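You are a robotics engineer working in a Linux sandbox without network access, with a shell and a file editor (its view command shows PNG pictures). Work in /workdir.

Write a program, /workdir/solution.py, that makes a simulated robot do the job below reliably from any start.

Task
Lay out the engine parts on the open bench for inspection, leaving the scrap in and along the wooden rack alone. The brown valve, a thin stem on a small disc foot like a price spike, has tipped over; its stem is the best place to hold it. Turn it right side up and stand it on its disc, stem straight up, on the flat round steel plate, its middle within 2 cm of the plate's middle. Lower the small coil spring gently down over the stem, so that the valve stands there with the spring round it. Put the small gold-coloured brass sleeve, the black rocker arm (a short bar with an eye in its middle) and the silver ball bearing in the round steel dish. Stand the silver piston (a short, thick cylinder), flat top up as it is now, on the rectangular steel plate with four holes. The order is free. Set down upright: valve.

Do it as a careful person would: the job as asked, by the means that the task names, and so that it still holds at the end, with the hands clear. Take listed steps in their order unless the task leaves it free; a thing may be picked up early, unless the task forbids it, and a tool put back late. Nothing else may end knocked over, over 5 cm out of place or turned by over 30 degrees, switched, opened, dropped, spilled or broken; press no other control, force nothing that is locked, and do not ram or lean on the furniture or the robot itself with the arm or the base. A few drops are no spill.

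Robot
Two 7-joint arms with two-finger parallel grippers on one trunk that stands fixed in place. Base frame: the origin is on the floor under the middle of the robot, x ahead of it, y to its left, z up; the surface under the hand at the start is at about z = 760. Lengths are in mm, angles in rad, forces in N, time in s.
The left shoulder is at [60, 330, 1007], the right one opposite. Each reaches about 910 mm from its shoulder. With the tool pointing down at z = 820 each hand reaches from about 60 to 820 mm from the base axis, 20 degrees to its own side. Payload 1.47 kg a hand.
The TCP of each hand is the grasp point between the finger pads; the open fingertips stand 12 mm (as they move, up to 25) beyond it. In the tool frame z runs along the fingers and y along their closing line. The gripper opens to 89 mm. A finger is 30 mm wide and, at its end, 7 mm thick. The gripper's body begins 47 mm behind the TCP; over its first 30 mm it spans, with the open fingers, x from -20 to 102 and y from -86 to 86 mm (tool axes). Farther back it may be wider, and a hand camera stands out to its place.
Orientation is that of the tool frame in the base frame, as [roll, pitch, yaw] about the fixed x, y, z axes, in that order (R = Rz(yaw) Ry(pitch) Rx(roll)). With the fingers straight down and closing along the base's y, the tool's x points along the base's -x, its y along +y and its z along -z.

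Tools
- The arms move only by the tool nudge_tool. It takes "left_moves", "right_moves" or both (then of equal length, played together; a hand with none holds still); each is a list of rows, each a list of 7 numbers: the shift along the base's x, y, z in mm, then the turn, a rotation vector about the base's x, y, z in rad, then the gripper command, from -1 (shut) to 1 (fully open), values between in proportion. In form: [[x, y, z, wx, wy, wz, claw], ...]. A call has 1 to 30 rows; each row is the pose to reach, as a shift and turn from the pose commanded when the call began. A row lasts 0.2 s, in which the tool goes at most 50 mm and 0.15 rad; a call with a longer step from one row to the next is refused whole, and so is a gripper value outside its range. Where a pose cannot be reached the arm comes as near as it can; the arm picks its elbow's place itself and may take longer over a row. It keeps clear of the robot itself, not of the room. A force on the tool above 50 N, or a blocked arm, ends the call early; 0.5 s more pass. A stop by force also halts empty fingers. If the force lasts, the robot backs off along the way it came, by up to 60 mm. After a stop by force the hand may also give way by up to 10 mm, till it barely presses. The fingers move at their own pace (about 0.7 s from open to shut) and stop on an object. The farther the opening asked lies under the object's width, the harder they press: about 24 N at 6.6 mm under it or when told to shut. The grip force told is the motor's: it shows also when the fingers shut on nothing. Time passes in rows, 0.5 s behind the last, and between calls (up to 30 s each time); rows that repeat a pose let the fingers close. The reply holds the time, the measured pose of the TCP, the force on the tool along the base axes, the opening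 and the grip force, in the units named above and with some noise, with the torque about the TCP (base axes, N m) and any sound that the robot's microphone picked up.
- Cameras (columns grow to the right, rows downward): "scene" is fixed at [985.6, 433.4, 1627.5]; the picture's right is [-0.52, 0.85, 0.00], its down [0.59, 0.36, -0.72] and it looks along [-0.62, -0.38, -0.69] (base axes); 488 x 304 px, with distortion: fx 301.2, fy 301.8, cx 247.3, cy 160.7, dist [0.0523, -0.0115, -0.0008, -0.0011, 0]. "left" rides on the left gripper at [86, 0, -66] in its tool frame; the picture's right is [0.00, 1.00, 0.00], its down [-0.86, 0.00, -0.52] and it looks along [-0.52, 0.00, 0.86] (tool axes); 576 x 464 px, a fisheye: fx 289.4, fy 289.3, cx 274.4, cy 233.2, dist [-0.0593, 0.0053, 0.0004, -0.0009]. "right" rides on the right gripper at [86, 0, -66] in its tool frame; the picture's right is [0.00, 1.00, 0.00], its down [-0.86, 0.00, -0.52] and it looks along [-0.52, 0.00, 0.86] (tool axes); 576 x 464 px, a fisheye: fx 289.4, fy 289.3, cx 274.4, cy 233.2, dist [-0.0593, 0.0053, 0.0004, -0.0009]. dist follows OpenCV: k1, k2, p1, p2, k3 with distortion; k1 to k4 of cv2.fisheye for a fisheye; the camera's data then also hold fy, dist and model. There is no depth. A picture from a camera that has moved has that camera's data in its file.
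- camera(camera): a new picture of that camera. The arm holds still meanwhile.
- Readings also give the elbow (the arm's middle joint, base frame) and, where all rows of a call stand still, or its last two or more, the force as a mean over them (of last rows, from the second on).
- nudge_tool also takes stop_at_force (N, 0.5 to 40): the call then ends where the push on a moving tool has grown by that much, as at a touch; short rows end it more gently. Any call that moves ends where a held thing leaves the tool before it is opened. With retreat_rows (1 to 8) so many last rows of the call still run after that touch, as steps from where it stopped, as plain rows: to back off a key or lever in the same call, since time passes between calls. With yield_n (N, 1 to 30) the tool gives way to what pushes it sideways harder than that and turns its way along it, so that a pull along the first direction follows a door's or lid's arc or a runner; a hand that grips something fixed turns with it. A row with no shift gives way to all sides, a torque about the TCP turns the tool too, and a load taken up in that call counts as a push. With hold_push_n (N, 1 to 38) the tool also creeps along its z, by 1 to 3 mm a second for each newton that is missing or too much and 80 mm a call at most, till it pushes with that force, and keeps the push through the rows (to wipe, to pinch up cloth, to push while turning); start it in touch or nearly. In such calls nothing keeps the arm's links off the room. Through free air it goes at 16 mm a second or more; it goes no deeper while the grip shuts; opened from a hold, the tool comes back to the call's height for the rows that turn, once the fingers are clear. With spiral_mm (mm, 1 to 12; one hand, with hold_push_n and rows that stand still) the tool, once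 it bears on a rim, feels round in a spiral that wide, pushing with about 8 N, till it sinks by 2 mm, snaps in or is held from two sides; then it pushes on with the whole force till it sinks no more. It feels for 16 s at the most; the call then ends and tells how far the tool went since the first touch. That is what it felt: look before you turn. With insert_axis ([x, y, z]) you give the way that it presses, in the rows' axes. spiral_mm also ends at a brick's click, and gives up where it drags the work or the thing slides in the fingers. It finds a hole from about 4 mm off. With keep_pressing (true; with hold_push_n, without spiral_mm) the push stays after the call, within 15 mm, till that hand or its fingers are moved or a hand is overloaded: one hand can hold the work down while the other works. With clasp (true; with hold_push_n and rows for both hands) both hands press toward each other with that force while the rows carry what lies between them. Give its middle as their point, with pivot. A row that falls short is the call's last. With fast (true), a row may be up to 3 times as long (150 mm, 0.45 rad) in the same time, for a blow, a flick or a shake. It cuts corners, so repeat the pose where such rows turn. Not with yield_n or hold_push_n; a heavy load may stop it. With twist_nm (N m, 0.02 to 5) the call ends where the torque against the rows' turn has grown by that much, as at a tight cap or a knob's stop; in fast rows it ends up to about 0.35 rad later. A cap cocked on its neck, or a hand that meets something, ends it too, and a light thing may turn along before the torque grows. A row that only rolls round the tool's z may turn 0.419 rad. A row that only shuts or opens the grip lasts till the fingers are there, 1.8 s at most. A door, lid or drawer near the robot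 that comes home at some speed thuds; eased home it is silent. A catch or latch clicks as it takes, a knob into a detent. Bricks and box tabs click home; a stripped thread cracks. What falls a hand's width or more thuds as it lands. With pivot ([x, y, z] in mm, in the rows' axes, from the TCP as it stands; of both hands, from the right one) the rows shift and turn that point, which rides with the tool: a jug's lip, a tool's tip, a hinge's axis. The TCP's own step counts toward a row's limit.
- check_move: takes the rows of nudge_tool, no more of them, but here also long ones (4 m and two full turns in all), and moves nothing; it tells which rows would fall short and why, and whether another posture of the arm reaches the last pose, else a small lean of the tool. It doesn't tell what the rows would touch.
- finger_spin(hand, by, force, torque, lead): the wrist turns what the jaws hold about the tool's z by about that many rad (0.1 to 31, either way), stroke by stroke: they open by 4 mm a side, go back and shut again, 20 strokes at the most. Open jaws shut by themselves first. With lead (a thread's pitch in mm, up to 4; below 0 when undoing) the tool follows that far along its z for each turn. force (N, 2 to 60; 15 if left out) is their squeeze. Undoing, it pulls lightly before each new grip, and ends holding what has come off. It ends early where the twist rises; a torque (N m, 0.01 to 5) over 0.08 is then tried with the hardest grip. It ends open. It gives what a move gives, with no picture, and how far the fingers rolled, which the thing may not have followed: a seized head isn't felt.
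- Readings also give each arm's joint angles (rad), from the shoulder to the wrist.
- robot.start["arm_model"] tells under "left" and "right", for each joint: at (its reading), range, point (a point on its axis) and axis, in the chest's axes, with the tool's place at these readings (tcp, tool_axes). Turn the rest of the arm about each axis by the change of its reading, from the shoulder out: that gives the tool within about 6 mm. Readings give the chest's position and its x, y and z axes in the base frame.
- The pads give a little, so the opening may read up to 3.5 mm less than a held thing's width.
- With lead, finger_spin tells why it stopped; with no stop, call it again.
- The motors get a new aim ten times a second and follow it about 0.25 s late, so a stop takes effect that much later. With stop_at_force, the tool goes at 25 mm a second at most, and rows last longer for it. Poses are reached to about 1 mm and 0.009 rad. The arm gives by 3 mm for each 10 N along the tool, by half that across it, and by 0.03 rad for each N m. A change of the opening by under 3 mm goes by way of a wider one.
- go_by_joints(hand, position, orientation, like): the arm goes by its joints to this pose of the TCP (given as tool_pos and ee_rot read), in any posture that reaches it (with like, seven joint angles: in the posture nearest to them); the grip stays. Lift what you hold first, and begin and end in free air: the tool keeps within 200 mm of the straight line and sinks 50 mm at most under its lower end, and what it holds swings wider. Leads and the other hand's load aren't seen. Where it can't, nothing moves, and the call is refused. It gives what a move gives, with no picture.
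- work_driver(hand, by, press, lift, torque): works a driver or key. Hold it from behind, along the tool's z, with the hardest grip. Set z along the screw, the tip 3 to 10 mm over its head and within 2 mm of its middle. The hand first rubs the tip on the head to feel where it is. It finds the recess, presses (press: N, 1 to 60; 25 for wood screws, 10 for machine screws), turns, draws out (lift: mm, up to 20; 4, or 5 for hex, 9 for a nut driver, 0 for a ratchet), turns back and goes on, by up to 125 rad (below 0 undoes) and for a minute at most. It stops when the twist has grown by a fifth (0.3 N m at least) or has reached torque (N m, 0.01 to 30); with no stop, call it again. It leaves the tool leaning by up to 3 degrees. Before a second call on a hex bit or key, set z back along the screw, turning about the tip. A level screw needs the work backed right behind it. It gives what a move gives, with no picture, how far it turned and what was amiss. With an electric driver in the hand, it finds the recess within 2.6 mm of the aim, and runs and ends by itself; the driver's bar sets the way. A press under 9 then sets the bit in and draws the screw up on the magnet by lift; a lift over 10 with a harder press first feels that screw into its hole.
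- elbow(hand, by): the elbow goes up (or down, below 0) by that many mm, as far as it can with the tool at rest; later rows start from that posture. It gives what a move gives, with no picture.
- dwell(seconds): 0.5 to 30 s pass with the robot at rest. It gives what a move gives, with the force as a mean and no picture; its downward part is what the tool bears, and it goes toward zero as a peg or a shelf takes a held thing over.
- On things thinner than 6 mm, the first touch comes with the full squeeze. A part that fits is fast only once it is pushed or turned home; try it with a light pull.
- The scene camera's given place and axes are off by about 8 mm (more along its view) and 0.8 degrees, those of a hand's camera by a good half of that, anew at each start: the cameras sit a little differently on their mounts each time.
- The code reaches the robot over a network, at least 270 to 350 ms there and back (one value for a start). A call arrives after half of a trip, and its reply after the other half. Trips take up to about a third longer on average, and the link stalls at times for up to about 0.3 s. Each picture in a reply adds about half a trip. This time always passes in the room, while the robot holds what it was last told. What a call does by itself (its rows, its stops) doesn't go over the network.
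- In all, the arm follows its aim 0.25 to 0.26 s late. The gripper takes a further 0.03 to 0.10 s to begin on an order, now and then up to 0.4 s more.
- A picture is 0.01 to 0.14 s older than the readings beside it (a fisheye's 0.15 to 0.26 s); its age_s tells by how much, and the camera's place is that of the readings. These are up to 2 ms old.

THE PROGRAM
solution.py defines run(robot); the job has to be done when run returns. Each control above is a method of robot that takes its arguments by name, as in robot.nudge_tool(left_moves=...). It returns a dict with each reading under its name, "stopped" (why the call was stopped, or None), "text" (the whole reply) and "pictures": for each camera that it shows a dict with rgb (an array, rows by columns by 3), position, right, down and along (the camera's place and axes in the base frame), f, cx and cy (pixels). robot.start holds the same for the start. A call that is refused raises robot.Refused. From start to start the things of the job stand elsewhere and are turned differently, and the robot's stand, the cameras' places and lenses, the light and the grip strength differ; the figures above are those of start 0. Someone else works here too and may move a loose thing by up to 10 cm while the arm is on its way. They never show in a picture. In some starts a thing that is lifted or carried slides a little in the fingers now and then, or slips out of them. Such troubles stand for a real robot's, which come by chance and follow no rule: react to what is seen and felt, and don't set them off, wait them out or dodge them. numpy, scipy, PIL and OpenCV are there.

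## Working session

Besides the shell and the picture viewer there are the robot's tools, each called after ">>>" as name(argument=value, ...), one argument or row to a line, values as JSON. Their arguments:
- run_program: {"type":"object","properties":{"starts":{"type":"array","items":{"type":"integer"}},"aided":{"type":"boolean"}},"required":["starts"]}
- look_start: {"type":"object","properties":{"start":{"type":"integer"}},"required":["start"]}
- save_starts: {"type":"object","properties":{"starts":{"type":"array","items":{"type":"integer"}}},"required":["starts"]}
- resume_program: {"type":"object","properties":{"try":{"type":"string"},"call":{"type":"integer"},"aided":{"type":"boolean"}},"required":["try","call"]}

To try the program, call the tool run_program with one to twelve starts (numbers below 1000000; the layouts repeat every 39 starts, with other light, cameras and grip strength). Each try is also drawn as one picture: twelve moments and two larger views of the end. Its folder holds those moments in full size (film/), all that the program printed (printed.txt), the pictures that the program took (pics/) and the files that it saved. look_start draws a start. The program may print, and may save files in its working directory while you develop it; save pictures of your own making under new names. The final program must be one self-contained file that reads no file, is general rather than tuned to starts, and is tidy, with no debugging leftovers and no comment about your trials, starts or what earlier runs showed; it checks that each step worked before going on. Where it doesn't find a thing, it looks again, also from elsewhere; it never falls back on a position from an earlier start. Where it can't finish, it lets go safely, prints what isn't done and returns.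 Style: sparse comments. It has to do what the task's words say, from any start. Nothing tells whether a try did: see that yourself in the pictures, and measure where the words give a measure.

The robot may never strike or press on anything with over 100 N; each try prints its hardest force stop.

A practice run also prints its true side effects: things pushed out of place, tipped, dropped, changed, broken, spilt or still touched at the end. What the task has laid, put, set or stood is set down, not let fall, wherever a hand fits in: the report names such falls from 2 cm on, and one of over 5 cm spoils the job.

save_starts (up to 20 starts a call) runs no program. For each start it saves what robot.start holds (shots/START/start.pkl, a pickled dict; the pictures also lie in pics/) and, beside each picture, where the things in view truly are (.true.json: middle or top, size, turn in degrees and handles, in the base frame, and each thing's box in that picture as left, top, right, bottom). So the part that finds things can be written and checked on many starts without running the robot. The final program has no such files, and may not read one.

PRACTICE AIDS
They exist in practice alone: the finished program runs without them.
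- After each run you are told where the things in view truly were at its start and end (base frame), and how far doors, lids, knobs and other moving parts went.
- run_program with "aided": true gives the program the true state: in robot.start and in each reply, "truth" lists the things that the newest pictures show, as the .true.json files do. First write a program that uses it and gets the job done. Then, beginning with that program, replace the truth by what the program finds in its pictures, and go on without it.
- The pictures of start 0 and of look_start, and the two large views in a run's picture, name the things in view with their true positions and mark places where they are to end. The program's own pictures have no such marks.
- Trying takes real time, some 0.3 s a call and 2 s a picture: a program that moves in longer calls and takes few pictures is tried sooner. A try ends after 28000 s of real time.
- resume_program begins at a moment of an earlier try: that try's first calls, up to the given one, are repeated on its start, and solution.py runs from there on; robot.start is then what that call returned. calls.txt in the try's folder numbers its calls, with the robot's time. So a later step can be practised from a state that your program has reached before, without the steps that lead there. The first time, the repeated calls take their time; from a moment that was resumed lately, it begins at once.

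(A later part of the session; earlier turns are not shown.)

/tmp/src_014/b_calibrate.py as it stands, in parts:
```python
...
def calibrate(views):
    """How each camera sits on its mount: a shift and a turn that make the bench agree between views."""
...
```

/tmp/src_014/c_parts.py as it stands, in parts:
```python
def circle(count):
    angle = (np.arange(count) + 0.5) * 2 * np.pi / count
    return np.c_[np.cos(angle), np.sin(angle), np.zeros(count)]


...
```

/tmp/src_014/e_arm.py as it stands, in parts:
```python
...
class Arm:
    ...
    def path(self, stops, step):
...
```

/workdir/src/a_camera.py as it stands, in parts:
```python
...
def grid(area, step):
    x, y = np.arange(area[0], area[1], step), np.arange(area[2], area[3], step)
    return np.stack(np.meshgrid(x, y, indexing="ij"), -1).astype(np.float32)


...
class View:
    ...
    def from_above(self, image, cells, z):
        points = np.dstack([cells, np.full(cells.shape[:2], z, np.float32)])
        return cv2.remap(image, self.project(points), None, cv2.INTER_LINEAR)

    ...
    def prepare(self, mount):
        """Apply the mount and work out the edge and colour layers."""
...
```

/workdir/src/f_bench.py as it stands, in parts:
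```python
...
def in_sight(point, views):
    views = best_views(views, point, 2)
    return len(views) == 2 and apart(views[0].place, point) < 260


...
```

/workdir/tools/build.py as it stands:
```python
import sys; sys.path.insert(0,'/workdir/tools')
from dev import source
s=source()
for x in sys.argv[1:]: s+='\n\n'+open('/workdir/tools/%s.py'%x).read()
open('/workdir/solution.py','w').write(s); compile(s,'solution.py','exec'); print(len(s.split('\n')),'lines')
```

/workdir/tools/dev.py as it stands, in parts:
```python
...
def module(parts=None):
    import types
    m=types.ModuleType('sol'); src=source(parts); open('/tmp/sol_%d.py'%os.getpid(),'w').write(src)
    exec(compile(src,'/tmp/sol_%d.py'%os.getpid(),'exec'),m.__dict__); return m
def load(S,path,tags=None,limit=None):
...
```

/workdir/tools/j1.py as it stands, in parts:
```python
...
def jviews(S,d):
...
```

>>> run_program(
  starts=[77,65,67,70],
  aided=true,
)

```text
start 77: the program ran to its end; ended at 714 s after 282 calls; force stops 0; side effects: none; picture: runs/015_start77/film.png
truly, at the start (base frame, mm): burnt valve middle [457.0, -70.0, 795.0], turned -90.0 degrees; thrust plate middle [411.0, 127.0, 763.0], turned 18.0 degrees; valve spring middle [355.0, 0.0, 778.0], turned 100.0 degrees; brass bush middle [565.0, 6.0, 770.0], turned 4.0 degrees; steel parts dish middle [568.0, 152.0, 773.0], turned 15.0 degrees; rocker arm middle [445.0, 406.0, 771.0], turned -41.0 degrees; piston middle [462.0, -4.0, 782.0], turned -1.0 degrees; sump plate middle [718.0, 182.0, 764.0], turned 103.0 degrees; ball bearing middle [484.0, -389.0, 766.0], turned 163.0 degrees
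truly, at the end (base frame, mm): burnt valve middle [410.0, 128.0, 801.0], turned -134.0 degrees; thrust plate middle [411.0, 127.0, 763.0], turned 18.0 degrees; valve spring middle [410.0, 129.0, 787.0], turned 93.0 degrees; brass bush middle [542.0, 170.0, 775.0], turned 125.0 degrees; steel parts dish middle [569.0, 154.0, 773.0], turned 15.0 degrees; rocker arm middle [589.0, 173.0, 775.0], turned -51.0 degrees; piston middle [717.0, 182.0, 790.0], turned -1.0 degrees; sump plate middle [718.0, 182.0, 764.0], turned 103.0 degrees; ball bearing middle [566.0, 134.0, 770.0], turned -175.0 degrees; alternator pulley middle [297.0, 866.0, 878.0], turned to -0.0 degrees (shut 0.0, open 360.0)
truly, parts that move: alternator pulley turns from 0 (shut) to 360 (open) degrees: -0 at the start, -0 to -0 on the way, -0 at the end; carton flap turns from 0 (shut) to 150 (open) degrees: -0 at the start, -0 to -0 on the way, -0 at the end
Looking again: the sleeve slipped out of the fingers
Looking again: the bearing slipped out of the fingers
Looking again: the bearing slipped out of the fingers
All parts are laid out.

start 65: the program ran to its end; ended at 601 s after 257 calls; force stops 0; side effects: none; picture: runs/015_start65/film.png
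truly, at the start (base frame, mm): burnt valve middle [457.0, -120.0, 795.0], turned -90.0 degrees; thrust plate middle [519.0, -99.0, 763.0], turned 81.0 degrees; valve spring middle [426.0, -310.0, 778.0], turned -84.0 degrees; brass bush middle [496.0, 25.0, 770.0], turned 26.0 degrees; steel parts dish middle [521.0, 173.0, 773.0], turned 131.0 degrees; rocker arm middle [386.0, 214.0, 771.0], turned 143.0 degrees; piston middle [426.0, 40.0, 782.0], turned -16.0 degrees; sump plate middle [680.0, 88.0, 764.0], turned 81.0 degrees; ball bearing middle [645.0, -322.0, 766.0], turned -147.0 degrees
truly, at the end (base frame, mm): burnt valve middle [518.0, -98.0, 801.0], turned 154.0 degrees; thrust plate middle [519.0, -99.0, 763.0], turned 81.0 degrees; valve spring middle [520.0, -98.0, 787.0], turned 113.0 degrees; brass bush middle [493.0, 183.0, 774.0], turned 33.0 degrees; steel parts dish middle [517.0, 172.0, 773.0], turned 133.0 degrees; rocker arm middle [536.0, 190.0, 775.0], turned 129.0 degrees; piston middle [679.0, 89.0, 790.0], turned -16.0 degrees; sump plate middle [680.0, 88.0, 764.0], turned 81.0 degrees; ball bearing middle [514.0, 152.0, 770.0], turned 161.0 degrees
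truly, parts that move: alternator pulley turns from 0 (shut) to 360 (open) degrees: -0 at the start, -0 to -0 on the way, -0 at the end; carton flap turns from 0 (shut) to 150 (open) degrees: -0 at the start, -0 to -0 on the way, -0 at the end; degreaser spray bottle trigger turns from 0 (shut) to 20 (open) degrees: -0 at the start, -0 to -0 on the way, -0 at the end
All parts are laid out.

start 67: the program ran to its end; ended at 800 s after 327 calls; force stops 0; side effects: none; picture: runs/015_start67/film.png
truly, at the start (base frame, mm): burnt valve middle [407.0, -70.0, 795.0], turned -90.0 degrees; thrust plate middle [308.0, -75.0, 763.0], turned -115.0 degrees; valve spring middle [385.0, -366.0, 778.0], turned 142.0 degrees; brass bush middle [419.0, 3.0, 770.0], turned -111.0 degrees; steel parts dish middle [514.0, 234.0, 773.0], turned -98.0 degrees; rocker arm middle [387.0, 303.0, 771.0], turned -34.0 degrees; piston middle [494.0, 46.0, 782.0], turned -121.0 degrees; sump plate middle [672.0, 140.0, 764.0], turned 8.0 degrees; ball bearing middle [470.0, -257.0, 766.0], turned 14.0 degrees
truly, at the end (base frame, mm): burnt valve middle [308.0, -76.0, 801.0], turned -87.0 degrees; thrust plate middle [308.0, -75.0, 763.0], turned -115.0 degrees; valve spring middle [307.0, -76.0, 787.0], turned 141.0 degrees; brass bush middle [531.0, 254.0, 774.0], turned 90.0 degrees; steel parts dish middle [519.0, 228.0, 773.0], turned -95.0 degrees; rocker arm middle [538.0, 211.0, 775.0], turned 48.0 degrees; piston middle [672.0, 140.0, 790.0], turned -159.0 degrees; sump plate middle [672.0, 140.0, 764.0], turned 8.0 degrees; ball bearing middle [499.0, 228.0, 770.0], turned 61.0 degrees; alternator pulley middle [247.0, 866.0, 878.0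], turned to -0.0 degrees (shut 0.0, open 360.0)
truly, parts that move: alternator pulley turns from 0 (shut) to 360 (open) degrees: -0 at the start, -0 to -0 on the way, -0 at the end; carton flap turns from 0 (shut) to 150 (open) degrees: -0 at the start, -0 to -0 on the way, -0 at the end; degreaser spray bottle trigger turns from 0 (shut) to 20 (open) degrees: -0 at the start, -0 to -0 on the way, -0 at the end
Looking again: the rocker is not where it was
Looking again: the rocker is not where it was
Looking again: the rocker is not where it was
All parts are laid out.

start 70: the program ran to its end; ended at 1011 s after 403 calls; force stops 0; side effects: none; picture: runs/015_start70/film.png
truly, at the start (base frame, mm): burnt valve middle [407.0, -70.0, 795.0], turned -90.0 degrees; thrust plate middle [337.0, 36.0, 763.0], turned -76.0 degrees; valve spring middle [334.0, -275.0, 778.0], turned 154.0 degrees; brass bush middle [314.0, -37.0, 770.0], turned -84.0 degrees; steel parts dish middle [498.0, 261.0, 773.0], turned -11.0 degrees; rocker arm middle [324.0, 206.0, 771.0], turned -121.0 degrees; piston middle [501.0, 40.0, 782.0], turned 18.0 degrees; sump plate middle [666.0, 216.0, 764.0], turned 119.0 degrees; ball bearing middle [580.0, -300.0, 766.0], turned -94.0 degrees
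truly, at the end (base frame, mm): burnt valve middle [340.0, 37.0, 801.0], turned -77.0 degrees; thrust plate middle [337.0, 36.0, 763.0], turned -76.0 degrees; valve spring middle [340.0, 37.0, 787.0], turned 154.0 degrees; brass bush middle [529.0, 267.0, 775.0], turned 80.0 degrees; steel parts dish middle [505.0, 259.0, 773.0], turned -7.0 degrees; rocker arm middle [507.0, 231.0, 775.0], turned -178.0 degrees; piston middle [665.0, 216.0, 790.0], turned 59.0 degrees; sump plate middle [666.0, 216.0, 764.0], turned 119.0 degrees; ball bearing middle [494.0, 276.0, 770.0], turned -107.0 degrees
truly, parts that move: alternator pulley turns from 0 (shut) to 360 (open) degrees: -0 at the start, -0 to -0 on the way, -0 at the end; carton flap turns from 0 (shut) to 150 (open) degrees: -0 at the start, -0 to -0 on the way, -0 at the end; degreaser spray bottle trigger turns from 0 (shut) to 20 (open) degrees: -0 at the start, -0 to -0 on the way, -0 at the end
Looking again: the piston is not where it was
Looking again: the rocker is not where it was
Looking again: the rocker is not where it was
All parts are laid out.
```

```bash
cd /workdir; grep -v -E "sighted [a-z]|lower|opening|held e" runs/015_start77/notes.txt | cut -c1-230 | head -50; echo; grep -v -E "sighted [a-z]|lower|opening|held e" runs/015_start67/notes.txt | cut -c1-230 | sed -n '/MESS DONE/,$p'
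```

```text
  39.5 UPDATE 12 views: dish 0.96  | sump plate 0.94  | round plate 1.06  | bearing 0.93  | sleeve 0.95  | rocker 0.94  | spring 0.70 e[-0.9  0.2  0. ] dt0 | valve 0.91  | piston 0.94  cpu 37
  79.6 UPDATE 14 views: spring 0.79 e[-1.1 -0.   0. ] dt0 cpu 46
  79.6 MESS valve wall
 105.8 wall clearance 110.47820086572344
 129.7 mess trouble the left arm was held up
 149.5 UPDATE 4 views: dish 1.23  | sump plate 1.32  | round plate 1.35  | sleeve 1.17 e[-1.5 -1.6 -1.6] dt7 | rocker 1.22  | spring 1.20  | valve 0.00  | piston 1.14  | valve 0.87 e[-2.   0.8 -0.8] dt-0 cpu 60
 149.5 MESSED valve {'centre': [562.0, 217.0, 786.0], 'tilt': 63}
 149.5 MESS bearing wall
 149.5 no wall
 149.5 MESS sleeve tip
 149.5 MOVE sleeve right -> None cost 14 [565.   7. 789.] -2.09 -0.15 [517. -97. 782.] -1.83 1.15 (22, 14, 0) cpu 64
 190.8   ! nudge_tool stopped in row 14 (right hand): the held thing left the tool; the commanded pose is now the measured one []
 190.8   TROUBLE in carry the sleeve slipped out of the fingers
 209.8 UPDATE 4 views: dish 1.23  | round plate 1.35  | sleeve 1.01 e[ 0.4 -0.3 -0.2] dt0 | spring 1.03  | valve 0.90 e[-1.8  2.3 -0.5] dt-1 | piston 1.34  cpu 72
 209.8 MESSED sleeve {'centre': [562.0, -20.0, 771.0], 'tilt': 90}
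 209.8 MESS DONE
 209.8 MOVE piston left -> sump plate cost 0 [462.  -4. 796.] 2.09 0.00 [717. 182. 804.] 2.09 0.00 (52, 14, 0) cpu 72
 252.5 MOVE rocker left -> dish cost 1 [444. 406. 787.] 2.44 0.00 [581. 172. 791.] 2.44 0.00 (22, 14, 0) cpu 74
 288.2 MOVE bearing right -> dish cost 5 [ 483. -390.  786.] -2.88 0.00 [568. 134. 790.] -1.57 0.00 (42, 14, 0) cpu 76
 315.1   ! nudge_tool stopped in row 16 (right hand): the held thing left the tool; the commanded pose is now the measured one []
 315.1   TROUBLE in carry the bearing slipped out of the fingers
 333.2 UPDATE 4 views: dish 1.17  | round plate 1.31  | bearing 0.86  | sleeve 1.30 e[ 0.6 -1.3 -0.2] dt0 | rocker 0.87  | spring 0.86  | valve 0.00  | valve 0.00  cpu 101
 387.3 UPDATE 12 views: dish 1.14  | sump plate 1.00  | round plate 1.32  | bearing 1.22  | sleeve 1.22 e[-0.4  0.4 -0.2] dt0 | rocker 1.07  | spring 0.99  | valve 0.66 e[-2.2  1.2 -0.7] dt0 | piston 1.07  | valve 0.67 e[-2.   1.3
 423.5 UPDATE 14 views: valve 0.90 e[-2.5  1.  -0.7] dt0 cpu 157
 423.5 MOVE bearing right -> dish cost 5 [ 504. -237.  786.] -2.62 0.00 [568. 135. 790.] -1.57 0.00 (42, 14, 0) cpu 157
 460.9   ! nudge_tool stopped in row 14 (right hand): the held thing left the tool; the commanded pose is now the measured one []
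 460.9   TROUBLE in carry the bearing slipped out of the fingers
 481.7 UPDATE 4 views: dish 1.21  | sump plate 0.98  | round plate 1.32  | bearing 0.85  | sleeve 1.27 e[ 0.6 -0.7 -0.2] dt0 | rocker 0.97  | spring 1.07  | valve 0.70 e[-2.1  1.2 -0.7] dt0 | piston 1.06  | valve 0.70 e[-2.1  1.2 
 507.4 UPDATE 6 views: valve 1.07 e[-2.6  0.7 -0.7] dt0 cpu 180
 507.4 MOVE bearing left -> dish cost 5 [ 489. -103.  786.] 2.09 0.00 [566. 135. 790.] 1.49 0.00 (42, 14, 0) cpu 181
 542.3 MOVE sleeve right -> dish cost 38 [560. -23. 787.] -2.42 0.00 [546. 165. 791.] -0.97 0.00 (22, 14, 0) cpu 189
 587.2 MOVE valve left -> round plate cost 38 [638. 247. 790.] 3.60 -0.28 [416. 103. 813.] 4.97 1.43 (5, 14, 0) cpu 198
 636.3 MOVE spring left -> valve cost 1 [354.   1. 798.] 2.62 0.00 [409. 128. 807.] 2.62 0.00 (23, 14, 0) cpu 200
 701.1 UPDATE 5 views: dish 1.08  | sump plate 1.08  | round plate 1.22  | bearing 1.13  | sleeve 1.28 e[-0.8  1.1 -0.2] dt0 | rocker 1.06  | spring 0.94  | valve 0.75 e[-2.2  0.1  0.1] dt0 | piston 1.09  cpu 213
 714.0 END cpu 214

 201.9 MESS DONE
 201.9 MOVE piston left -> None cost 41 [652.  25. 805.] 5.23 -0.15 [470.  66. 788.] 4.71 1.15 (52, 14, 0) cpu 58
 242.9 MOVE piston left -> sump plate cost 0 [471.  72. 796.] 2.36 0.00 [673. 140. 804.] 2.36 0.00 (52, 14, 0) cpu 59
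 280.7 MOVE rocker left -> None cost 98 [463. 290. 786.] 2.51 0.20 [384. 294. 786.] 2.36 0.20 (60, 8, 8) cpu 64
 301.4    sighted FAIL rocker L-0.20 e[-0.7  0.2 -3. ] dt0 pic 34
 301.4   TROUBLE in pick the rocker is not where it was
 320.5 UPDATE 4 views: dish 1.28  | sump plate 1.08  | round plate 1.21  | sleeve 1.15  | rocker 0.62 e[-0.1  0.8 -3. ] dt0 | valve 1.27  | piston 1.30  | rocker 0.62 e[-0.1  0.8 -3. ] dt0 cpu 76
 338.1 UPDATE 6 views: rocker 0.55 e[ 0.2  1.2 -3. ] dt0 | rocker 0.55 e[ 0.2  1.2 -3. ] dt0 cpu 88
 338.1 MOVE rocker left -> None cost 99 [463. 290. 786.] 2.51 0.20 [412. 348. 786.] 2.09 0.20 (60, 8, 8) cpu 94
 371.4    sighted FAIL rocker L0.62 e[-0.3  0.1 -3. ] dt0 pic 42
 371.4   TROUBLE in pick the rocker is not where it was
 390.6 UPDATE 4 views: dish 1.28  | sump plate 1.08  | round plate 1.22  | sleeve 1.14  | rocker 0.63 e[-0.   0.8 -3. ] dt0 | valve 1.33  | piston 1.30  | rocker 0.63 e[-0.   0.8 -3. ] dt0 cpu 107
 408.2 UPDATE 6 views: rocker 0.56 e[ 0.3  1.3 -3. ] dt0 | rocker 0.56 e[ 0.3  1.3 -3. ] dt0 cpu 119
 408.2 MOVE rocker left -> None cost 105 [463. 290. 786.] 5.65 -0.20 [434. 370. 786.] 5.76 -0.20 (60, 8, -8) cpu 124
 459.5 MOVE rocker left -> dish cost 12 [445. 364. 787.] 1.05 0.00 [494. 240. 791.] 1.22 0.00 (22, 14, 0) cpu 126
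 481.3    sighted FAIL rocker L0.93 e[ 12.2 -76.9  -3. ] dt0 pic 54
 481.3   TROUBLE in pick the rocker is not where it was
 499.4 UPDATE 4 views: dish 1.25  | sump plate 1.08  | round plate 1.21  | sleeve 1.12  | rocker 0.76 e[ 0.6  0.8 -3. ] dt0 | valve 1.34  | piston 1.31  cpu 132
 499.4 MOVE rocker left -> dish cost 12 [433. 442. 787.] 0.86 0.00 [537. 212. 791.] 0.87 0.00 (22, 14, 0) cpu 132
 539.1 MOVE bearing right -> None cost 39 [ 471. -257.  786.] -2.62 0.00 [548. 104. 786.] -2.62 0.00 (42, 14, 0) cpu 139
 583.8 MOVE bearing left -> dish cost 3 [550. 102. 786.] 2.36 0.00 [499. 228. 790.] 3.14 0.00 (42, 14, 0) cpu 141
 624.9 MOVE sleeve left -> dish cost 28 [420.   4. 789.] 3.40 0.00 [531. 250. 793.] 0.60 0.00 (22, 14, 0) cpu 152
 673.7 MOVE valve left -> round plate cost 1 [408. -69. 820.] 1.83 0.00 [310. -74. 826.] 1.57 0.00 (5, 14, 0) cpu 154
 709.6 MOVE spring right -> valve cost 0 [ 386. -367.  798.] -2.88 0.00 [308. -76. 807.] -2.88 0.00 (23, 14, 0) cpu 156
 782.4 UPDATE 7 views: dish 1.02  | sump plate 0.98  | round plate 1.07  | bearing 1.06  | sleeve 1.07  | rocker 1.03  | spring 1.08  | valve 0.75 e[ 0.7 -2.   0.1] dt1 | piston 1.17  cpu 174
 799.4 END cpu 174
```

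```bash
cd /workdir; python3 tools/build.py; grep -n -E "truth|open\(|pickle|print\(" solution.py; cp solution.py /tmp/clean_016.py; rm -rf runs/00*/pics runs/010*/pics; du -sh runs
```

```text
1438 lines
1371:            print("Looking again:", trouble)
1434:        print("Stopped early:", repr(error))
1437:    print("Not done: " + ", ".join(left) if left else "All parts are laid out.")
2.6G	runs
```

>>> run_program(
  starts=[200,201,202,203,204,205,206,207,208,211],
)

```text
start 200: the program ran to its end; ended at 443 s after 198 calls; force stops 0; side effects: none; picture: runs/016_start200/film.png
truly, at the start (base frame, mm): burnt valve middle [407.0, -70.0, 795.0], turned -90.0 degrees; thrust plate middle [480.0, 58.0, 763.0], turned 63.0 degrees; valve spring middle [335.0, -233.0, 778.0], turned -35.0 degrees; brass bush middle [344.0, -62.0, 770.0], turned 7.0 degrees; steel parts dish middle [311.0, 307.0, 773.0], turned -165.0 degrees; rocker arm middle [427.0, 426.0, 771.0], turned -56.0 degrees; piston middle [414.0, 167.0, 782.0], turned -98.0 degrees; sump plate middle [676.0, 173.0, 764.0], turned 29.0 degrees; ball bearing middle [416.0, -349.0, 766.0], turned 35.0 degrees
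truly, at the end (base frame, mm): burnt valve middle [480.0, 58.0, 801.0], turned -73.0 degrees; thrust plate middle [480.0, 58.0, 763.0], turned 63.0 degrees; valve spring middle [481.0, 58.0, 787.0], turned -35.0 degrees; brass bush middle [296.0, 328.0, 774.0], turned -174.0 degrees; steel parts dish middle [313.0, 308.0, 773.0], turned -165.0 degrees; rocker arm middle [336.0, 323.0, 775.0], turned -61.0 degrees; piston middle [676.0, 172.0, 790.0], turned -98.0 degrees; sump plate middle [676.0, 173.0, 764.0], turned 29.0 degrees; ball bearing middle [306.0, 289.0, 770.0], turned 109.0 degrees; alternator pulley middle [247.0, 866.0, 878.0], turned to -0.0 degrees (shut 0.0, open 360.0)
truly, parts that move: alternator pulley turns from 0 (shut) to 360 (open) degrees: -0 at the start, -0 to -0 on the way, -0 at the end; carton flap turns from 0 (shut) to 150 (open) degrees: -0 at the start, -0 to -0 on the way, -0 at the end; degreaser spray bottle trigger turns from 0 (shut) to 20 (open) degrees: -0 at the start, -0 to -0 on the way, -0 at the end
Looking again: the bearing is not where it was
All parts are laid out.

start 201: the program ran to its end; ended at 430 s after 197 calls; force stops 0; side effects: none; picture: runs/016_start201/film.png
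truly, at the start (base frame, mm): burnt valve middle [407.0, -70.0, 795.0], turned -90.0 degrees; thrust plate middle [316.0, 48.0, 763.0], turned 84.0 degrees; valve spring middle [339.0, -100.0, 778.0], turned 82.0 degrees; brass bush middle [491.0, -216.0, 770.0], turned 130.0 degrees; steel parts dish middle [431.0, 366.0, 773.0], turned 176.0 degrees; rocker arm middle [367.0, 260.0, 771.0], turned -144.0 degrees; piston middle [740.0, 213.0, 782.0], turned -116.0 degrees; sump plate middle [610.0, 234.0, 764.0], turned 172.0 degrees; ball bearing middle [457.0, -294.0, 766.0], turned 94.0 degrees
truly, at the end (base frame, mm): burnt valve middle [317.0, 49.0, 801.0], turned -74.0 degrees; thrust plate middle [316.0, 48.0, 763.0], turned 84.0 degrees; valve spring middle [318.0, 48.0, 787.0], turned 83.0 degrees; brass bush middle [412.0, 343.0, 774.0], turned -163.0 degrees; steel parts dish middle [430.0, 364.0, 773.0], turned 177.0 degrees; rocker arm middle [414.0, 384.0, 775.0], turned -149.0 degrees; piston middle [611.0, 233.0, 790.0], turned -116.0 degrees; sump plate middle [610.0, 234.0, 764.0], turned 172.0 degrees; ball bearing middle [448.0, 359.0, 770.0], turned -54.0 degrees; alternator pulley middle [247.0, 866.0, 878.0], turned to -0.0 degrees (shut 0.0, open 360.0)
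truly, parts that move: alternator pulley turns from 0 (shut) to 360 (open) degrees: -0 at the start, -0 to -0 on the way, -0 at the end; carton flap turns from 0 (shut) to 150 (open) degrees: -0 at the start, -0 to -0 on the way, -0 at the end; degreaser spray bottle trigger turns from 0 (shut) to 20 (open) degrees: -0 at the start, -0 to -0 on the way, -0 at the end
All parts are laid out.

start 202: the program ran to its end; ended at 486 s after 214 calls; force stops 0; side effects: none; picture: runs/016_start202/film.png
truly, at the start (base frame, mm): burnt valve middle [407.0, -70.0, 795.0], turned -90.0 degrees; thrust plate middle [471.0, 49.0, 763.0], turned -84.0 degrees; valve spring middle [576.0, -392.0, 778.0], turned 155.0 degrees; brass bush middle [464.0, -228.0, 770.0], turned 27.0 degrees; steel parts dish middle [467.0, 254.0, 773.0], turned -108.0 degrees; rocker arm middle [339.0, 172.0, 771.0], turned 170.0 degrees; piston middle [471.0, -77.0, 782.0], turned -78.0 degrees; sump plate middle [677.0, 145.0, 764.0], turned -133.0 degrees; ball bearing middle [520.0, -388.0, 766.0], turned -69.0 degrees
truly, at the end (base frame, mm): burnt valve middle [471.0, 48.0, 801.0], turned -73.0 degrees; thrust plate middle [471.0, 49.0, 763.0], turned -84.0 degrees; valve spring middle [472.0, 49.0, 787.0], turned 158.0 degrees; brass bush middle [442.0, 256.0, 774.0], turned 46.0 degrees; steel parts dish middle [468.0, 258.0, 773.0], turned -108.0 degrees; rocker arm middle [472.0, 281.0, 775.0], turned 169.0 degrees; piston middle [678.0, 146.0, 790.0], turned -78.0 degrees; sump plate middle [677.0, 145.0, 764.0], turned -133.0 degrees; ball bearing middle [476.0, 240.0, 770.0], turned -83.0 degrees; alternator pulley middle [247.0, 866.0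, 878.0], turned to -0.0 degrees (shut 0.0, open 360.0)
truly, parts that move: alternator pulley turns from 0 (shut) to 360 (open) degrees: -0 at the start, -0 to -0 on the way, -0 at the end; carton flap turns from 0 (shut) to 150 (open) degrees: -0 at the start, -0 to -0 on the way, -0 at the end
Looking again: the rocker is not where it was
All parts are laid out.

start 203: the program ran to its end; ended at 449 s after 198 calls; force stops 0; side effects: none; picture: runs/016_start203/film.png
truly, at the start (base frame, mm): burnt valve middle [407.0, -20.0, 795.0], turned -90.0 degrees; thrust plate middle [337.0, 57.0, 763.0], turned 142.0 degrees; valve spring middle [543.0, -205.0, 778.0], turned -61.0 degrees; brass bush middle [330.0, -93.0, 770.0], turned -61.0 degrees; steel parts dish middle [547.0, 250.0, 773.0], turned -11.0 degrees; rocker arm middle [415.0, 411.0, 771.0], turned 110.0 degrees; piston middle [454.0, 123.0, 782.0], turned -128.0 degrees; sump plate middle [692.0, 245.0, 764.0], turned -103.0 degrees; ball bearing middle [578.0, -353.0, 766.0], turned -154.0 degrees
truly, at the end (base frame, mm): burnt valve middle [338.0, 58.0, 801.0], turned -90.0 degrees; thrust plate middle [337.0, 57.0, 763.0], turned 142.0 degrees; valve spring middle [339.0, 60.0, 787.0], turned -76.0 degrees; brass bush middle [537.0, 272.0, 774.0], turned -73.0 degrees; steel parts dish middle [549.0, 251.0, 773.0], turned -11.0 degrees; rocker arm middle [575.0, 259.0, 775.0], turned 105.0 degrees; piston middle [692.0, 244.0, 790.0], turned -129.0 degrees; sump plate middle [692.0, 245.0, 764.0], turned -103.0 degrees; ball bearing middle [540.0, 234.0, 770.0], turned 133.0 degrees
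truly, parts that move: carton flap turns from 0 (shut) to 150 (open) degrees: -0 at the start, -0 to -0 on the way, -0 at the end; degreaser spray bottle trigger turns from 0 (shut) to 20 (open) degrees: -0 at the start, -0 to -0 on the way, -0 at the end
Looking again: the bearing slipped out of the fingers
All parts are laid out.

start 204: the program ran to its end; ended at 334 s after 153 calls; force stops 0; side effects: none; picture: runs/016_start204/film.png
truly, at the start (base frame, mm): burnt valve middle [407.0, -20.0, 795.0], turned -90.0 degrees; thrust plate middle [397.0, 45.0, 763.0], turned -38.0 degrees; valve spring middle [491.0, -197.0, 778.0], turned -71.0 degrees; brass bush middle [472.0, 130.0, 770.0], turned 21.0 degrees; steel parts dish middle [428.0, 248.0, 773.0], turned 17.0 degrees; rocker arm middle [359.0, 473.0, 771.0], turned 162.0 degrees; piston middle [597.0, 111.0, 782.0], turned 101.0 degrees; sump plate middle [681.0, 271.0, 764.0], turned -106.0 degrees; ball bearing middle [347.0, -134.0, 766.0], turned -65.0 degrees
truly, at the end (base frame, mm): burnt valve middle [398.0, 44.0, 801.0], turned -90.0 degrees; thrust plate middle [397.0, 45.0, 763.0], turned -38.0 degrees; valve spring middle [399.0, 44.0, 787.0], turned -71.0 degrees; brass bush middle [400.0, 253.0, 774.0], turned 26.0 degrees; steel parts dish middle [427.0, 250.0, 773.0], turned 18.0 degrees; rocker arm middle [439.0, 275.0, 775.0], turned 151.0 degrees; piston middle [681.0, 271.0, 790.0], turned 102.0 degrees; sump plate middle [681.0, 271.0, 764.0], turned -106.0 degrees; ball bearing middle [434.0, 232.0, 770.0], turned -103.0 degrees
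truly, parts that move: carton flap turns from 0 (shut) to 150 (open) degrees: -0 at the start, -0 to -0 on the way, -0 at the end; degreaser spray bottle trigger turns from 0 (shut) to 20 (open) degrees: -0 at the start, -0 to -0 on the way, -0 at the end; alternator pulley turns from 0 (shut) to 360 (open) degrees: -0 at the start, -0 to -0 on the way, -0 at the end
All parts are laid out.

start 205: the program ran to its end; ended at 340 s after 155 calls; force stops 0; side effects: none; picture: runs/016_start205/film.png
truly, at the start (base frame, mm): burnt valve middle [407.0, -70.0, 795.0], turned -90.0 degrees; thrust plate middle [313.0, -124.0, 763.0], turned 132.0 degrees; valve spring middle [459.0, -89.0, 778.0], turned 72.0 degrees; brass bush middle [609.0, -160.0, 770.0], turned -48.0 degrees; steel parts dish middle [418.0, 120.0, 773.0], turned -14.0 degrees; rocker arm middle [466.0, 278.0, 771.0], turned -15.0 degrees; piston middle [546.0, 198.0, 782.0], turned -173.0 degrees; sump plate middle [575.0, 111.0, 764.0], turned 2.0 degrees; ball bearing middle [450.0, -209.0, 766.0], turned 94.0 degrees
truly, at the end (base frame, mm): burnt valve middle [313.0, -124.0, 801.0], turned -76.0 degrees; thrust plate middle [313.0, -124.0, 763.0], turned 132.0 degrees; valve spring middle [313.0, -125.0, 787.0], turned 132.0 degrees; brass bush middle [447.0, 121.0, 774.0], turned -17.0 degrees; steel parts dish middle [421.0, 120.0, 773.0], turned -12.0 degrees; rocker arm middle [411.0, 93.0, 775.0], turned -22.0 degrees; piston middle [574.0, 111.0, 790.0], turned -173.0 degrees; sump plate middle [575.0, 111.0, 764.0], turned 2.0 degrees; ball bearing middle [414.0, 139.0, 770.0], turned -179.0 degrees; alternator pulley middle [247.0, 866.0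, 878.0], turned to -0.0 degrees (shut 0.0, open 360.0); dark oily rag middle [586.0, 497.0, 770.0]
truly, parts that move: alternator pulley turns from 0 (shut) to 360 (open) degrees: -0 at the start, -0 to -0 on the way, -0 at the end; carton flap turns from 0 (shut) to 150 (open) degrees: -0 at the start, -0 to -0 on the way, -0 at the end; degreaser spray bottle trigger turns from 0 (shut) to 20 (open) degrees: -0 at the start, -0 to -0 on the way, -0 at the end
All parts are laid out.

start 206: the program ran to its end; ended at 482 s after 216 calls; force stops 0; side effects: none; picture: runs/016_start206/film.png
truly, at the start (base frame, mm): burnt valve middle [407.0, -120.0, 795.0], turned -90.0 degrees; thrust plate middle [317.0, 49.0, 763.0], turned 136.0 degrees; valve spring middle [613.0, -368.0, 778.0], turned -103.0 degrees; brass bush middle [372.0, -331.0, 770.0], turned 94.0 degrees; steel parts dish middle [348.0, 305.0, 773.0], turned -33.0 degrees; rocker arm middle [575.0, 119.0, 771.0], turned 145.0 degrees; piston middle [532.0, -16.0, 782.0], turned -177.0 degrees; sump plate middle [459.0, 94.0, 764.0], turned 21.0 degrees; ball bearing middle [385.0, -222.0, 766.0], turned -40.0 degrees
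truly, at the end (base frame, mm): burnt valve middle [318.0, 48.0, 801.0], turned -73.0 degrees; thrust plate middle [317.0, 49.0, 763.0], turned 136.0 degrees; valve spring middle [318.0, 49.0, 787.0], turned -36.0 degrees; brass bush middle [322.0, 318.0, 774.0], turned 65.0 degrees; steel parts dish middle [345.0, 305.0, 773.0], turned -31.0 degrees; rocker arm middle [367.0, 323.0, 775.0], turned 127.0 degrees; piston middle [459.0, 94.0, 790.0], turned -177.0 degrees; sump plate middle [459.0, 94.0, 764.0], turned 21.0 degrees; ball bearing middle [345.0, 286.0, 770.0], turned -103.0 degrees
truly, parts that move: alternator pulley turns from 0 (shut) to 360 (open) degrees: -0 at the start, -0 to -0 on the way, -0 at the end; carton flap turns from 0 (shut) to 150 (open) degrees: -0 at the start, -0 to -0 on the way, -0 at the end; degreaser spray bottle trigger turns from 0 (shut) to 20 (open) degrees: -0 at the start, -0 to -0 on the way, -0 at the end
Looking again: the rocker slipped out of the fingers
All parts are laid out.

start 207: the program ran to its end; ended at 356 s after 158 calls; force stops 0; side effects: none; picture: runs/016_start207/film.png
truly, at the start (base frame, mm): burnt valve middle [407.0, -70.0, 795.0], turned -90.0 degrees; thrust plate middle [419.0, 34.0, 763.0], turned 105.0 degrees; valve spring middle [596.0, 0.0, 778.0], turned 132.0 degrees; brass bush middle [325.0, -60.0, 770.0], turned -21.0 degrees; steel parts dish middle [363.0, 178.0, 773.0], turned -9.0 degrees; rocker arm middle [410.0, 426.0, 771.0], turned 28.0 degrees; piston middle [467.0, -73.0, 782.0], turned -100.0 degrees; sump plate middle [762.0, 213.0, 764.0], turned -65.0 degrees; ball bearing middle [478.0, -423.0, 766.0], turned 174.0 degrees
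truly, at the end (base frame, mm): burnt valve middle [419.0, 34.0, 801.0], turned -74.0 degrees; thrust plate middle [419.0, 34.0, 763.0], turned 105.0 degrees; valve spring middle [419.0, 33.0, 787.0], turned 130.0 degrees; brass bush middle [344.0, 160.0, 774.0], turned -7.0 degrees; steel parts dish middle [363.0, 178.0, 773.0], turned -9.0 degrees; rocker arm middle [351.0, 198.0, 775.0], turned 29.0 degrees; piston middle [761.0, 213.0, 790.0], turned -145.0 degrees; sump plate middle [762.0, 213.0, 764.0], turned -65.0 degrees; ball bearing middle [381.0, 169.0, 770.0], turned 149.0 degrees; alternator pulley middle [247.0, 866.0, 878.0], turned to -0.0 degrees (shut 0.0, open 360.0); dark oily rag middle [586.0, 497.0, 770.0]
truly, parts that move: alternator pulley turns from 0 (shut) to 360 (open) degrees: -0 at the start, -0 to -0 on the way, -0 at the end; carton flap turns from 0 (shut) to 150 (open) degrees: -0 at the start, -0 to -0 on the way, -0 at the end; degreaser spray bottle trigger turns from 0 (shut) to 20 (open) degrees: -0 at the start, -0 to -0 on the way, -0 at the end
All parts are laid out.

start 208: the program ran to its end; ended at 376 s after 175 calls; force stops 0; side effects: none; picture: runs/016_start208/film.png
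truly, at the start (base frame, mm): burnt valve middle [407.0, -20.0, 795.0], turned -90.0 degrees; thrust plate middle [386.0, 121.0, 763.0], turned -149.0 degrees; valve spring middle [306.0, -17.0, 778.0], turned 25.0 degrees; brass bush middle [360.0, -155.0, 770.0], turned 171.0 degrees; steel parts dish middle [463.0, 313.0, 773.0], turned 33.0 degrees; rocker arm middle [394.0, 465.0, 771.0], turned 120.0 degrees; piston middle [512.0, 106.0, 782.0], turned -175.0 degrees; sump plate middle [681.0, 251.0, 764.0], turned 114.0 degrees; ball bearing middle [444.0, -248.0, 766.0], turned 65.0 degrees
truly, at the end (base frame, mm): thrust plate middle [386.0, 121.0, 763.0], turned -149.0 degrees; valve spring middle [387.0, 121.0, 787.0], turned 24.0 degrees; brass bush middle [481.0, 293.0, 774.0], turned 140.0 degrees; steel parts dish middle [462.0, 312.0, 773.0], turned 34.0 degrees; rocker arm middle [441.0, 300.0, 775.0], turned 119.0 degrees; piston middle [680.0, 251.0, 790.0], turned -175.0 degrees; sump plate middle [681.0, 251.0, 764.0], turned 114.0 degrees; ball bearing middle [469.0, 331.0, 770.0], turned -2.0 degrees
truly, parts that move: carton flap turns from 0 (shut) to 150 (open) degrees: -0 at the start, -0 to -0 on the way, -0 at the end; degreaser spray bottle trigger turns from 0 (shut) to 20 (open) degrees: -0 at the start, -0 to -0 on the way, -0 at the end
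All parts are laid out.

start 211: the program ran to its end; ended at 777 s after 308 calls; force stops 0; side effects: none; picture: runs/016_start211/film.png
truly, at the start (base frame, mm): burnt valve middle [438.0, 25.0, 771.0], turned -22.0 degrees; thrust plate middle [390.0, 9.0, 763.0], turned 139.0 degrees; valve spring middle [540.0, -291.0, 778.0], turned -178.0 degrees; brass bush middle [405.0, -119.0, 770.0], turned 93.0 degrees; steel parts dish middle [571.0, 335.0, 773.0], turned -6.0 degrees; rocker arm middle [350.0, 529.0, 771.0], turned 38.0 degrees; piston middle [464.0, 216.0, 782.0], turned 126.0 degrees; sump plate middle [600.0, 184.0, 764.0], turned -70.0 degrees; ball bearing middle [395.0, -286.0, 766.0], turned 70.0 degrees
truly, at the end (base frame, mm): burnt valve middle [391.0, 8.0, 801.0], turned 11.0 degrees; thrust plate middle [390.0, 9.0, 763.0], turned 139.0 degrees; valve spring middle [391.0, 9.0, 787.0], turned -172.0 degrees; brass bush middle [543.0, 326.0, 774.0], turned 155.0 degrees; steel parts dish middle [569.0, 333.0, 773.0], turned -4.0 degrees; rocker arm middle [357.0, 625.0, 771.0], turned 31.0 degrees; piston middle [599.0, 183.0, 790.0], turned 126.0 degrees; sump plate middle [600.0, 184.0, 764.0], turned -70.0 degrees; ball bearing middle [582.0, 318.0, 770.0], turned 73.0 degrees
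truly, parts that move: carton flap turns from 0 (shut) to 150 (open) degrees: -0 at the start, -0 to -0 on the way, -0 at the end; degreaser spray bottle trigger turns from 0 (shut) to 20 (open) degrees: -0 at the start, -0 to -0 on the way, -0 at the end; alternator pulley turns from 0 (shut) to 360 (open) degrees: -0 at the start, -0 to -0 on the way, -0 at the end
Looking again: the rocker is not where it was
Not done: rocker
```

View /workdir/runs/016_start208/film.png

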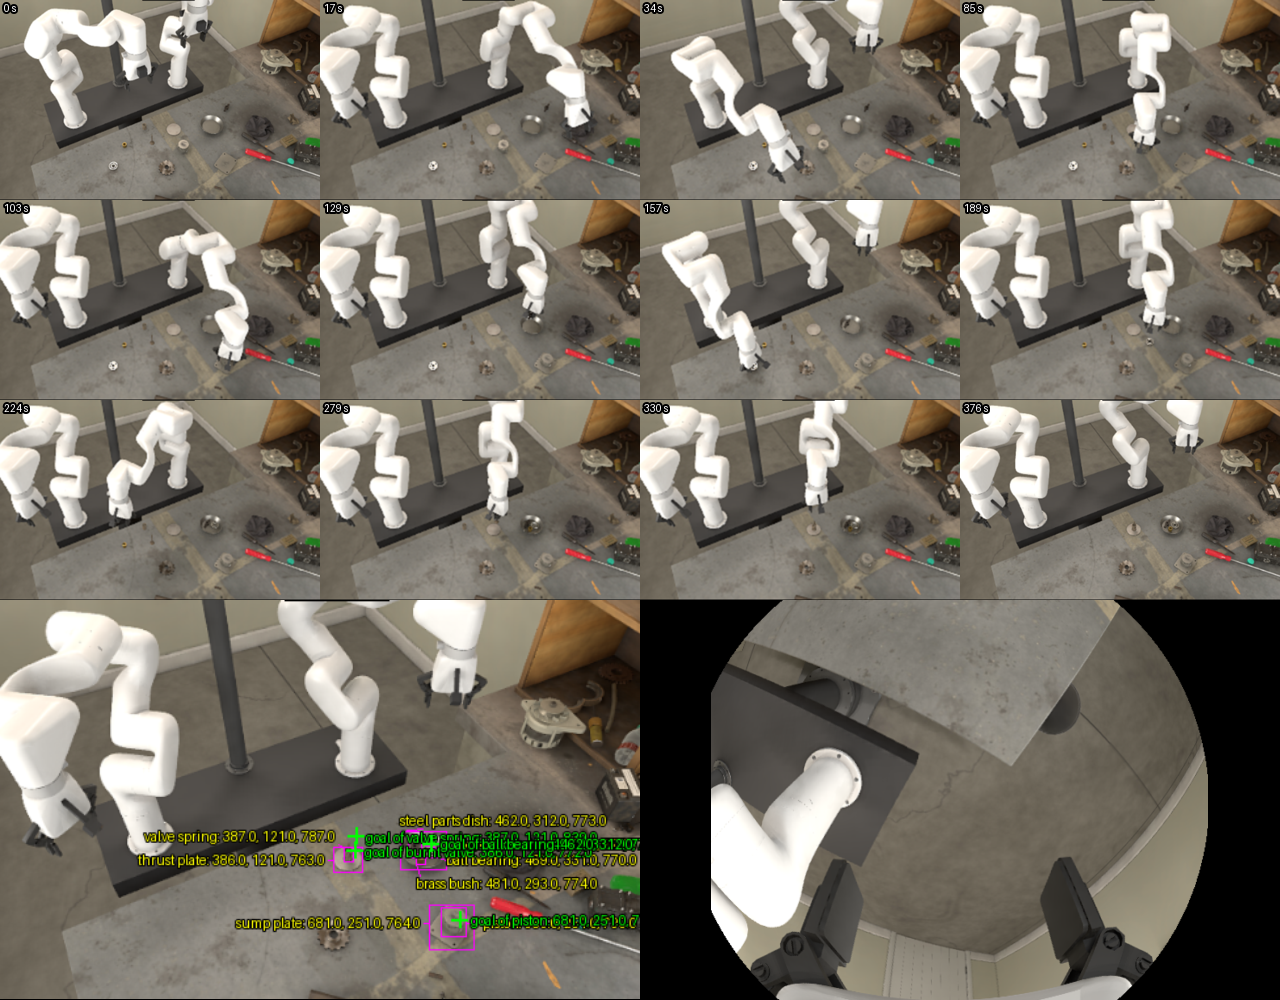

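View /workdir/runs/016_start211/film.png

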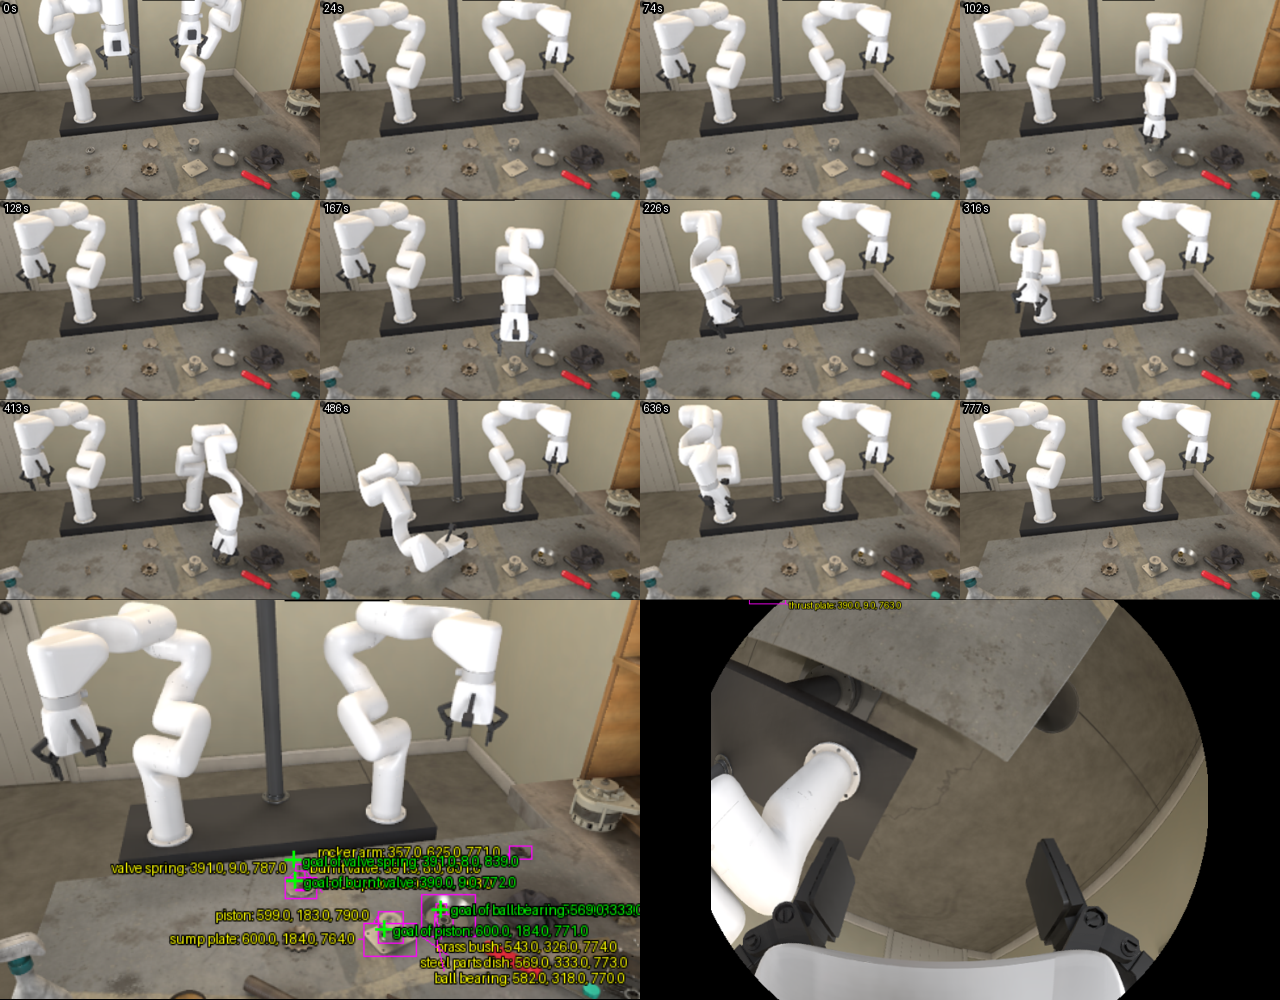

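```bash
cd /workdir; ls runs/016_start211 runs/016_start211/film; ls runs/016_start211/pics | grep png | tr '\n' ' '; python3 - <<'E'
import json,glob,collections,numpy as np
D=collections.defaultdict(list)
for s in range(39):
    T={}
    for f in glob.glob('shots/%d/pics/*.true.json'%s):
        for t in json.load(open(f))['things']: T[t['name']]=t
    for n,t in T.items():
        if 'centre' in t: D[n].append(t['centre'])
for n,c in D.items():
    c=np.array(c); print(n,len(c),c.min(0),c.max(0))
E
```

```text
runs/016_start211:
calls.txt
film
film.png
pics
printed.txt
solution.py

runs/016_start211/film:
00_0s.png
01_24s.png
02_74s.png
03_102s.png
04_128s.png
05_167s.png
06_226s.png
07_316s.png
08_413s.png
09_486s.png
10_636s.png
11_777s.png
000_left.png 000_right.png 000_scene.png 005_left.png 008_left.png 010_left.png 013_left.png 015_left.png 017_left.png 021_right.png 023_right.png 026_right.png 028_right.png 031_right.png 034_right.png 038_left.png 041_left.png 046_left.png 050_left.png 055_left.png 063_left.png 069_left.png 073_left.png 080_left.png 082_left.png 084_left.png 087_left.png 090_left.png 092_left.png 096_right.png 098_right.png 100_right.png 102_right.png 105_right.png 107_right.png 110_right.png 112_right.png 114_right.png 116_right.png 119_right.png 121_right.png 124_left.png 127_left.png 129_left.png 131_left.png 133_left.png 135_left.png 138_left.png 140_left.png 142_left.png 144_left.png 146_left.png 148_left.png 152_right.png 154_right.png 156_right.png 158_right.png 160_right.png 163_right.png 168_right.png 171_right.png 176_right.png 182_right.png 189_left.png 192_left.png 196_left.png 203_left.png 208_left.png 212_left.png 216_left.png 222_left.png 229_right.png 232_right.png 237_right.png 243_right.png 248_right.png 252_right.png 256_right.png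 263_right.png 268_right.png 270_right.png 274_left.png 276_left.png 278_left.png 280_left.png 282_left.png 285_left.png 288_right.png 290_right.png 292_right.png 294_right.png 297_right.png 299_right.png 301_right.png 303_right.png 305_right.png 307_right.png 310_left.png 312_left.png 314_left.png 316_left.png 319_left.png 321_left.png 324_left.png 326_left.png 328_left.png 330_left.png 332_left.png 334_left.png 337_right.png 339_right.png 341_right.png 343_right.png 345_right.png 347_right.png burnt valve 39 [ 407. -120.  771.] [457.  25. 807.]
thrust plate 39 [ 284. -137.  763.] [519. 157. 763.]
valve spring 39 [ 306. -409.  778.] [677.  75. 778.]
brass bush 39 [ 275. -331.  770.] [609. 130. 770.]
steel parts dish 39 [305.  18. 773.] [601. 381. 773.]
rocker arm 39 [274. 117. 771.] [614. 529. 771.]
piston 39 [ 385. -212.  782.] [824. 292. 782.]
sump plate 39 [459.  80. 764.] [824. 271. 764.]
ball bearing 39 [ 310. -423.  766.] [658. -31. 766.]
```

```bash
cd /workdir; export OMP_NUM_THREADS=1 OPENBLAS_NUM_THREADS=1; cat > tools/cov.py <<'E'
import sys; sys.path.insert(0,'/workdir/tools')
from j1 import *
S=module(); d=sys.argv[1]
V=jviews(S,d); m=S.calibrate(V[:12])
W=V[:12]
for v in W: v.prepare(m[v.hand])
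cells=S.grid((150,1000,-700,900),2)
tot=0;w=1e-9
for v in W:
    im=v.from_above(np.dstack([v.rgb.astype(np.float32),v.valid.astype(np.float32)]),cells,760); k=im[...,3:]*(300/np.linalg.norm(np.dstack([cells,np.full(cells.shape[:2],760)])-v.place,axis=-1,keepdims=True))**10
    tot=tot+im[...,:3]*k; w=w+k
im=(tot/w).astype(np.uint8).copy()
for x in range(160,1000,20):
    for y in range(-680,900,20):
        if not S.in_sight(np.array([x,y,770.]),W): cv2.circle(im,((y+700)//2,(x-150)//2),1,(255,0,0),-1)
for v in W: cv2.circle(im,(int(v.place[1]+700)//2,int(v.place[0]-150)//2),4,(0,255,0),-1)
a=S.AREA; cv2.rectangle(im,(int(a[2]+700)//2,int(a[0]-150)//2),(int(a[3]+700)//2,int(a[1]-150)//2),(255,255,0))
cv2.imwrite('view/s.png',cv2.resize(im[:,:,::-1],None,fx=2,fy=2))
E
python3 tools/cov.py runs/016_start211
```

```text
(no output)
```

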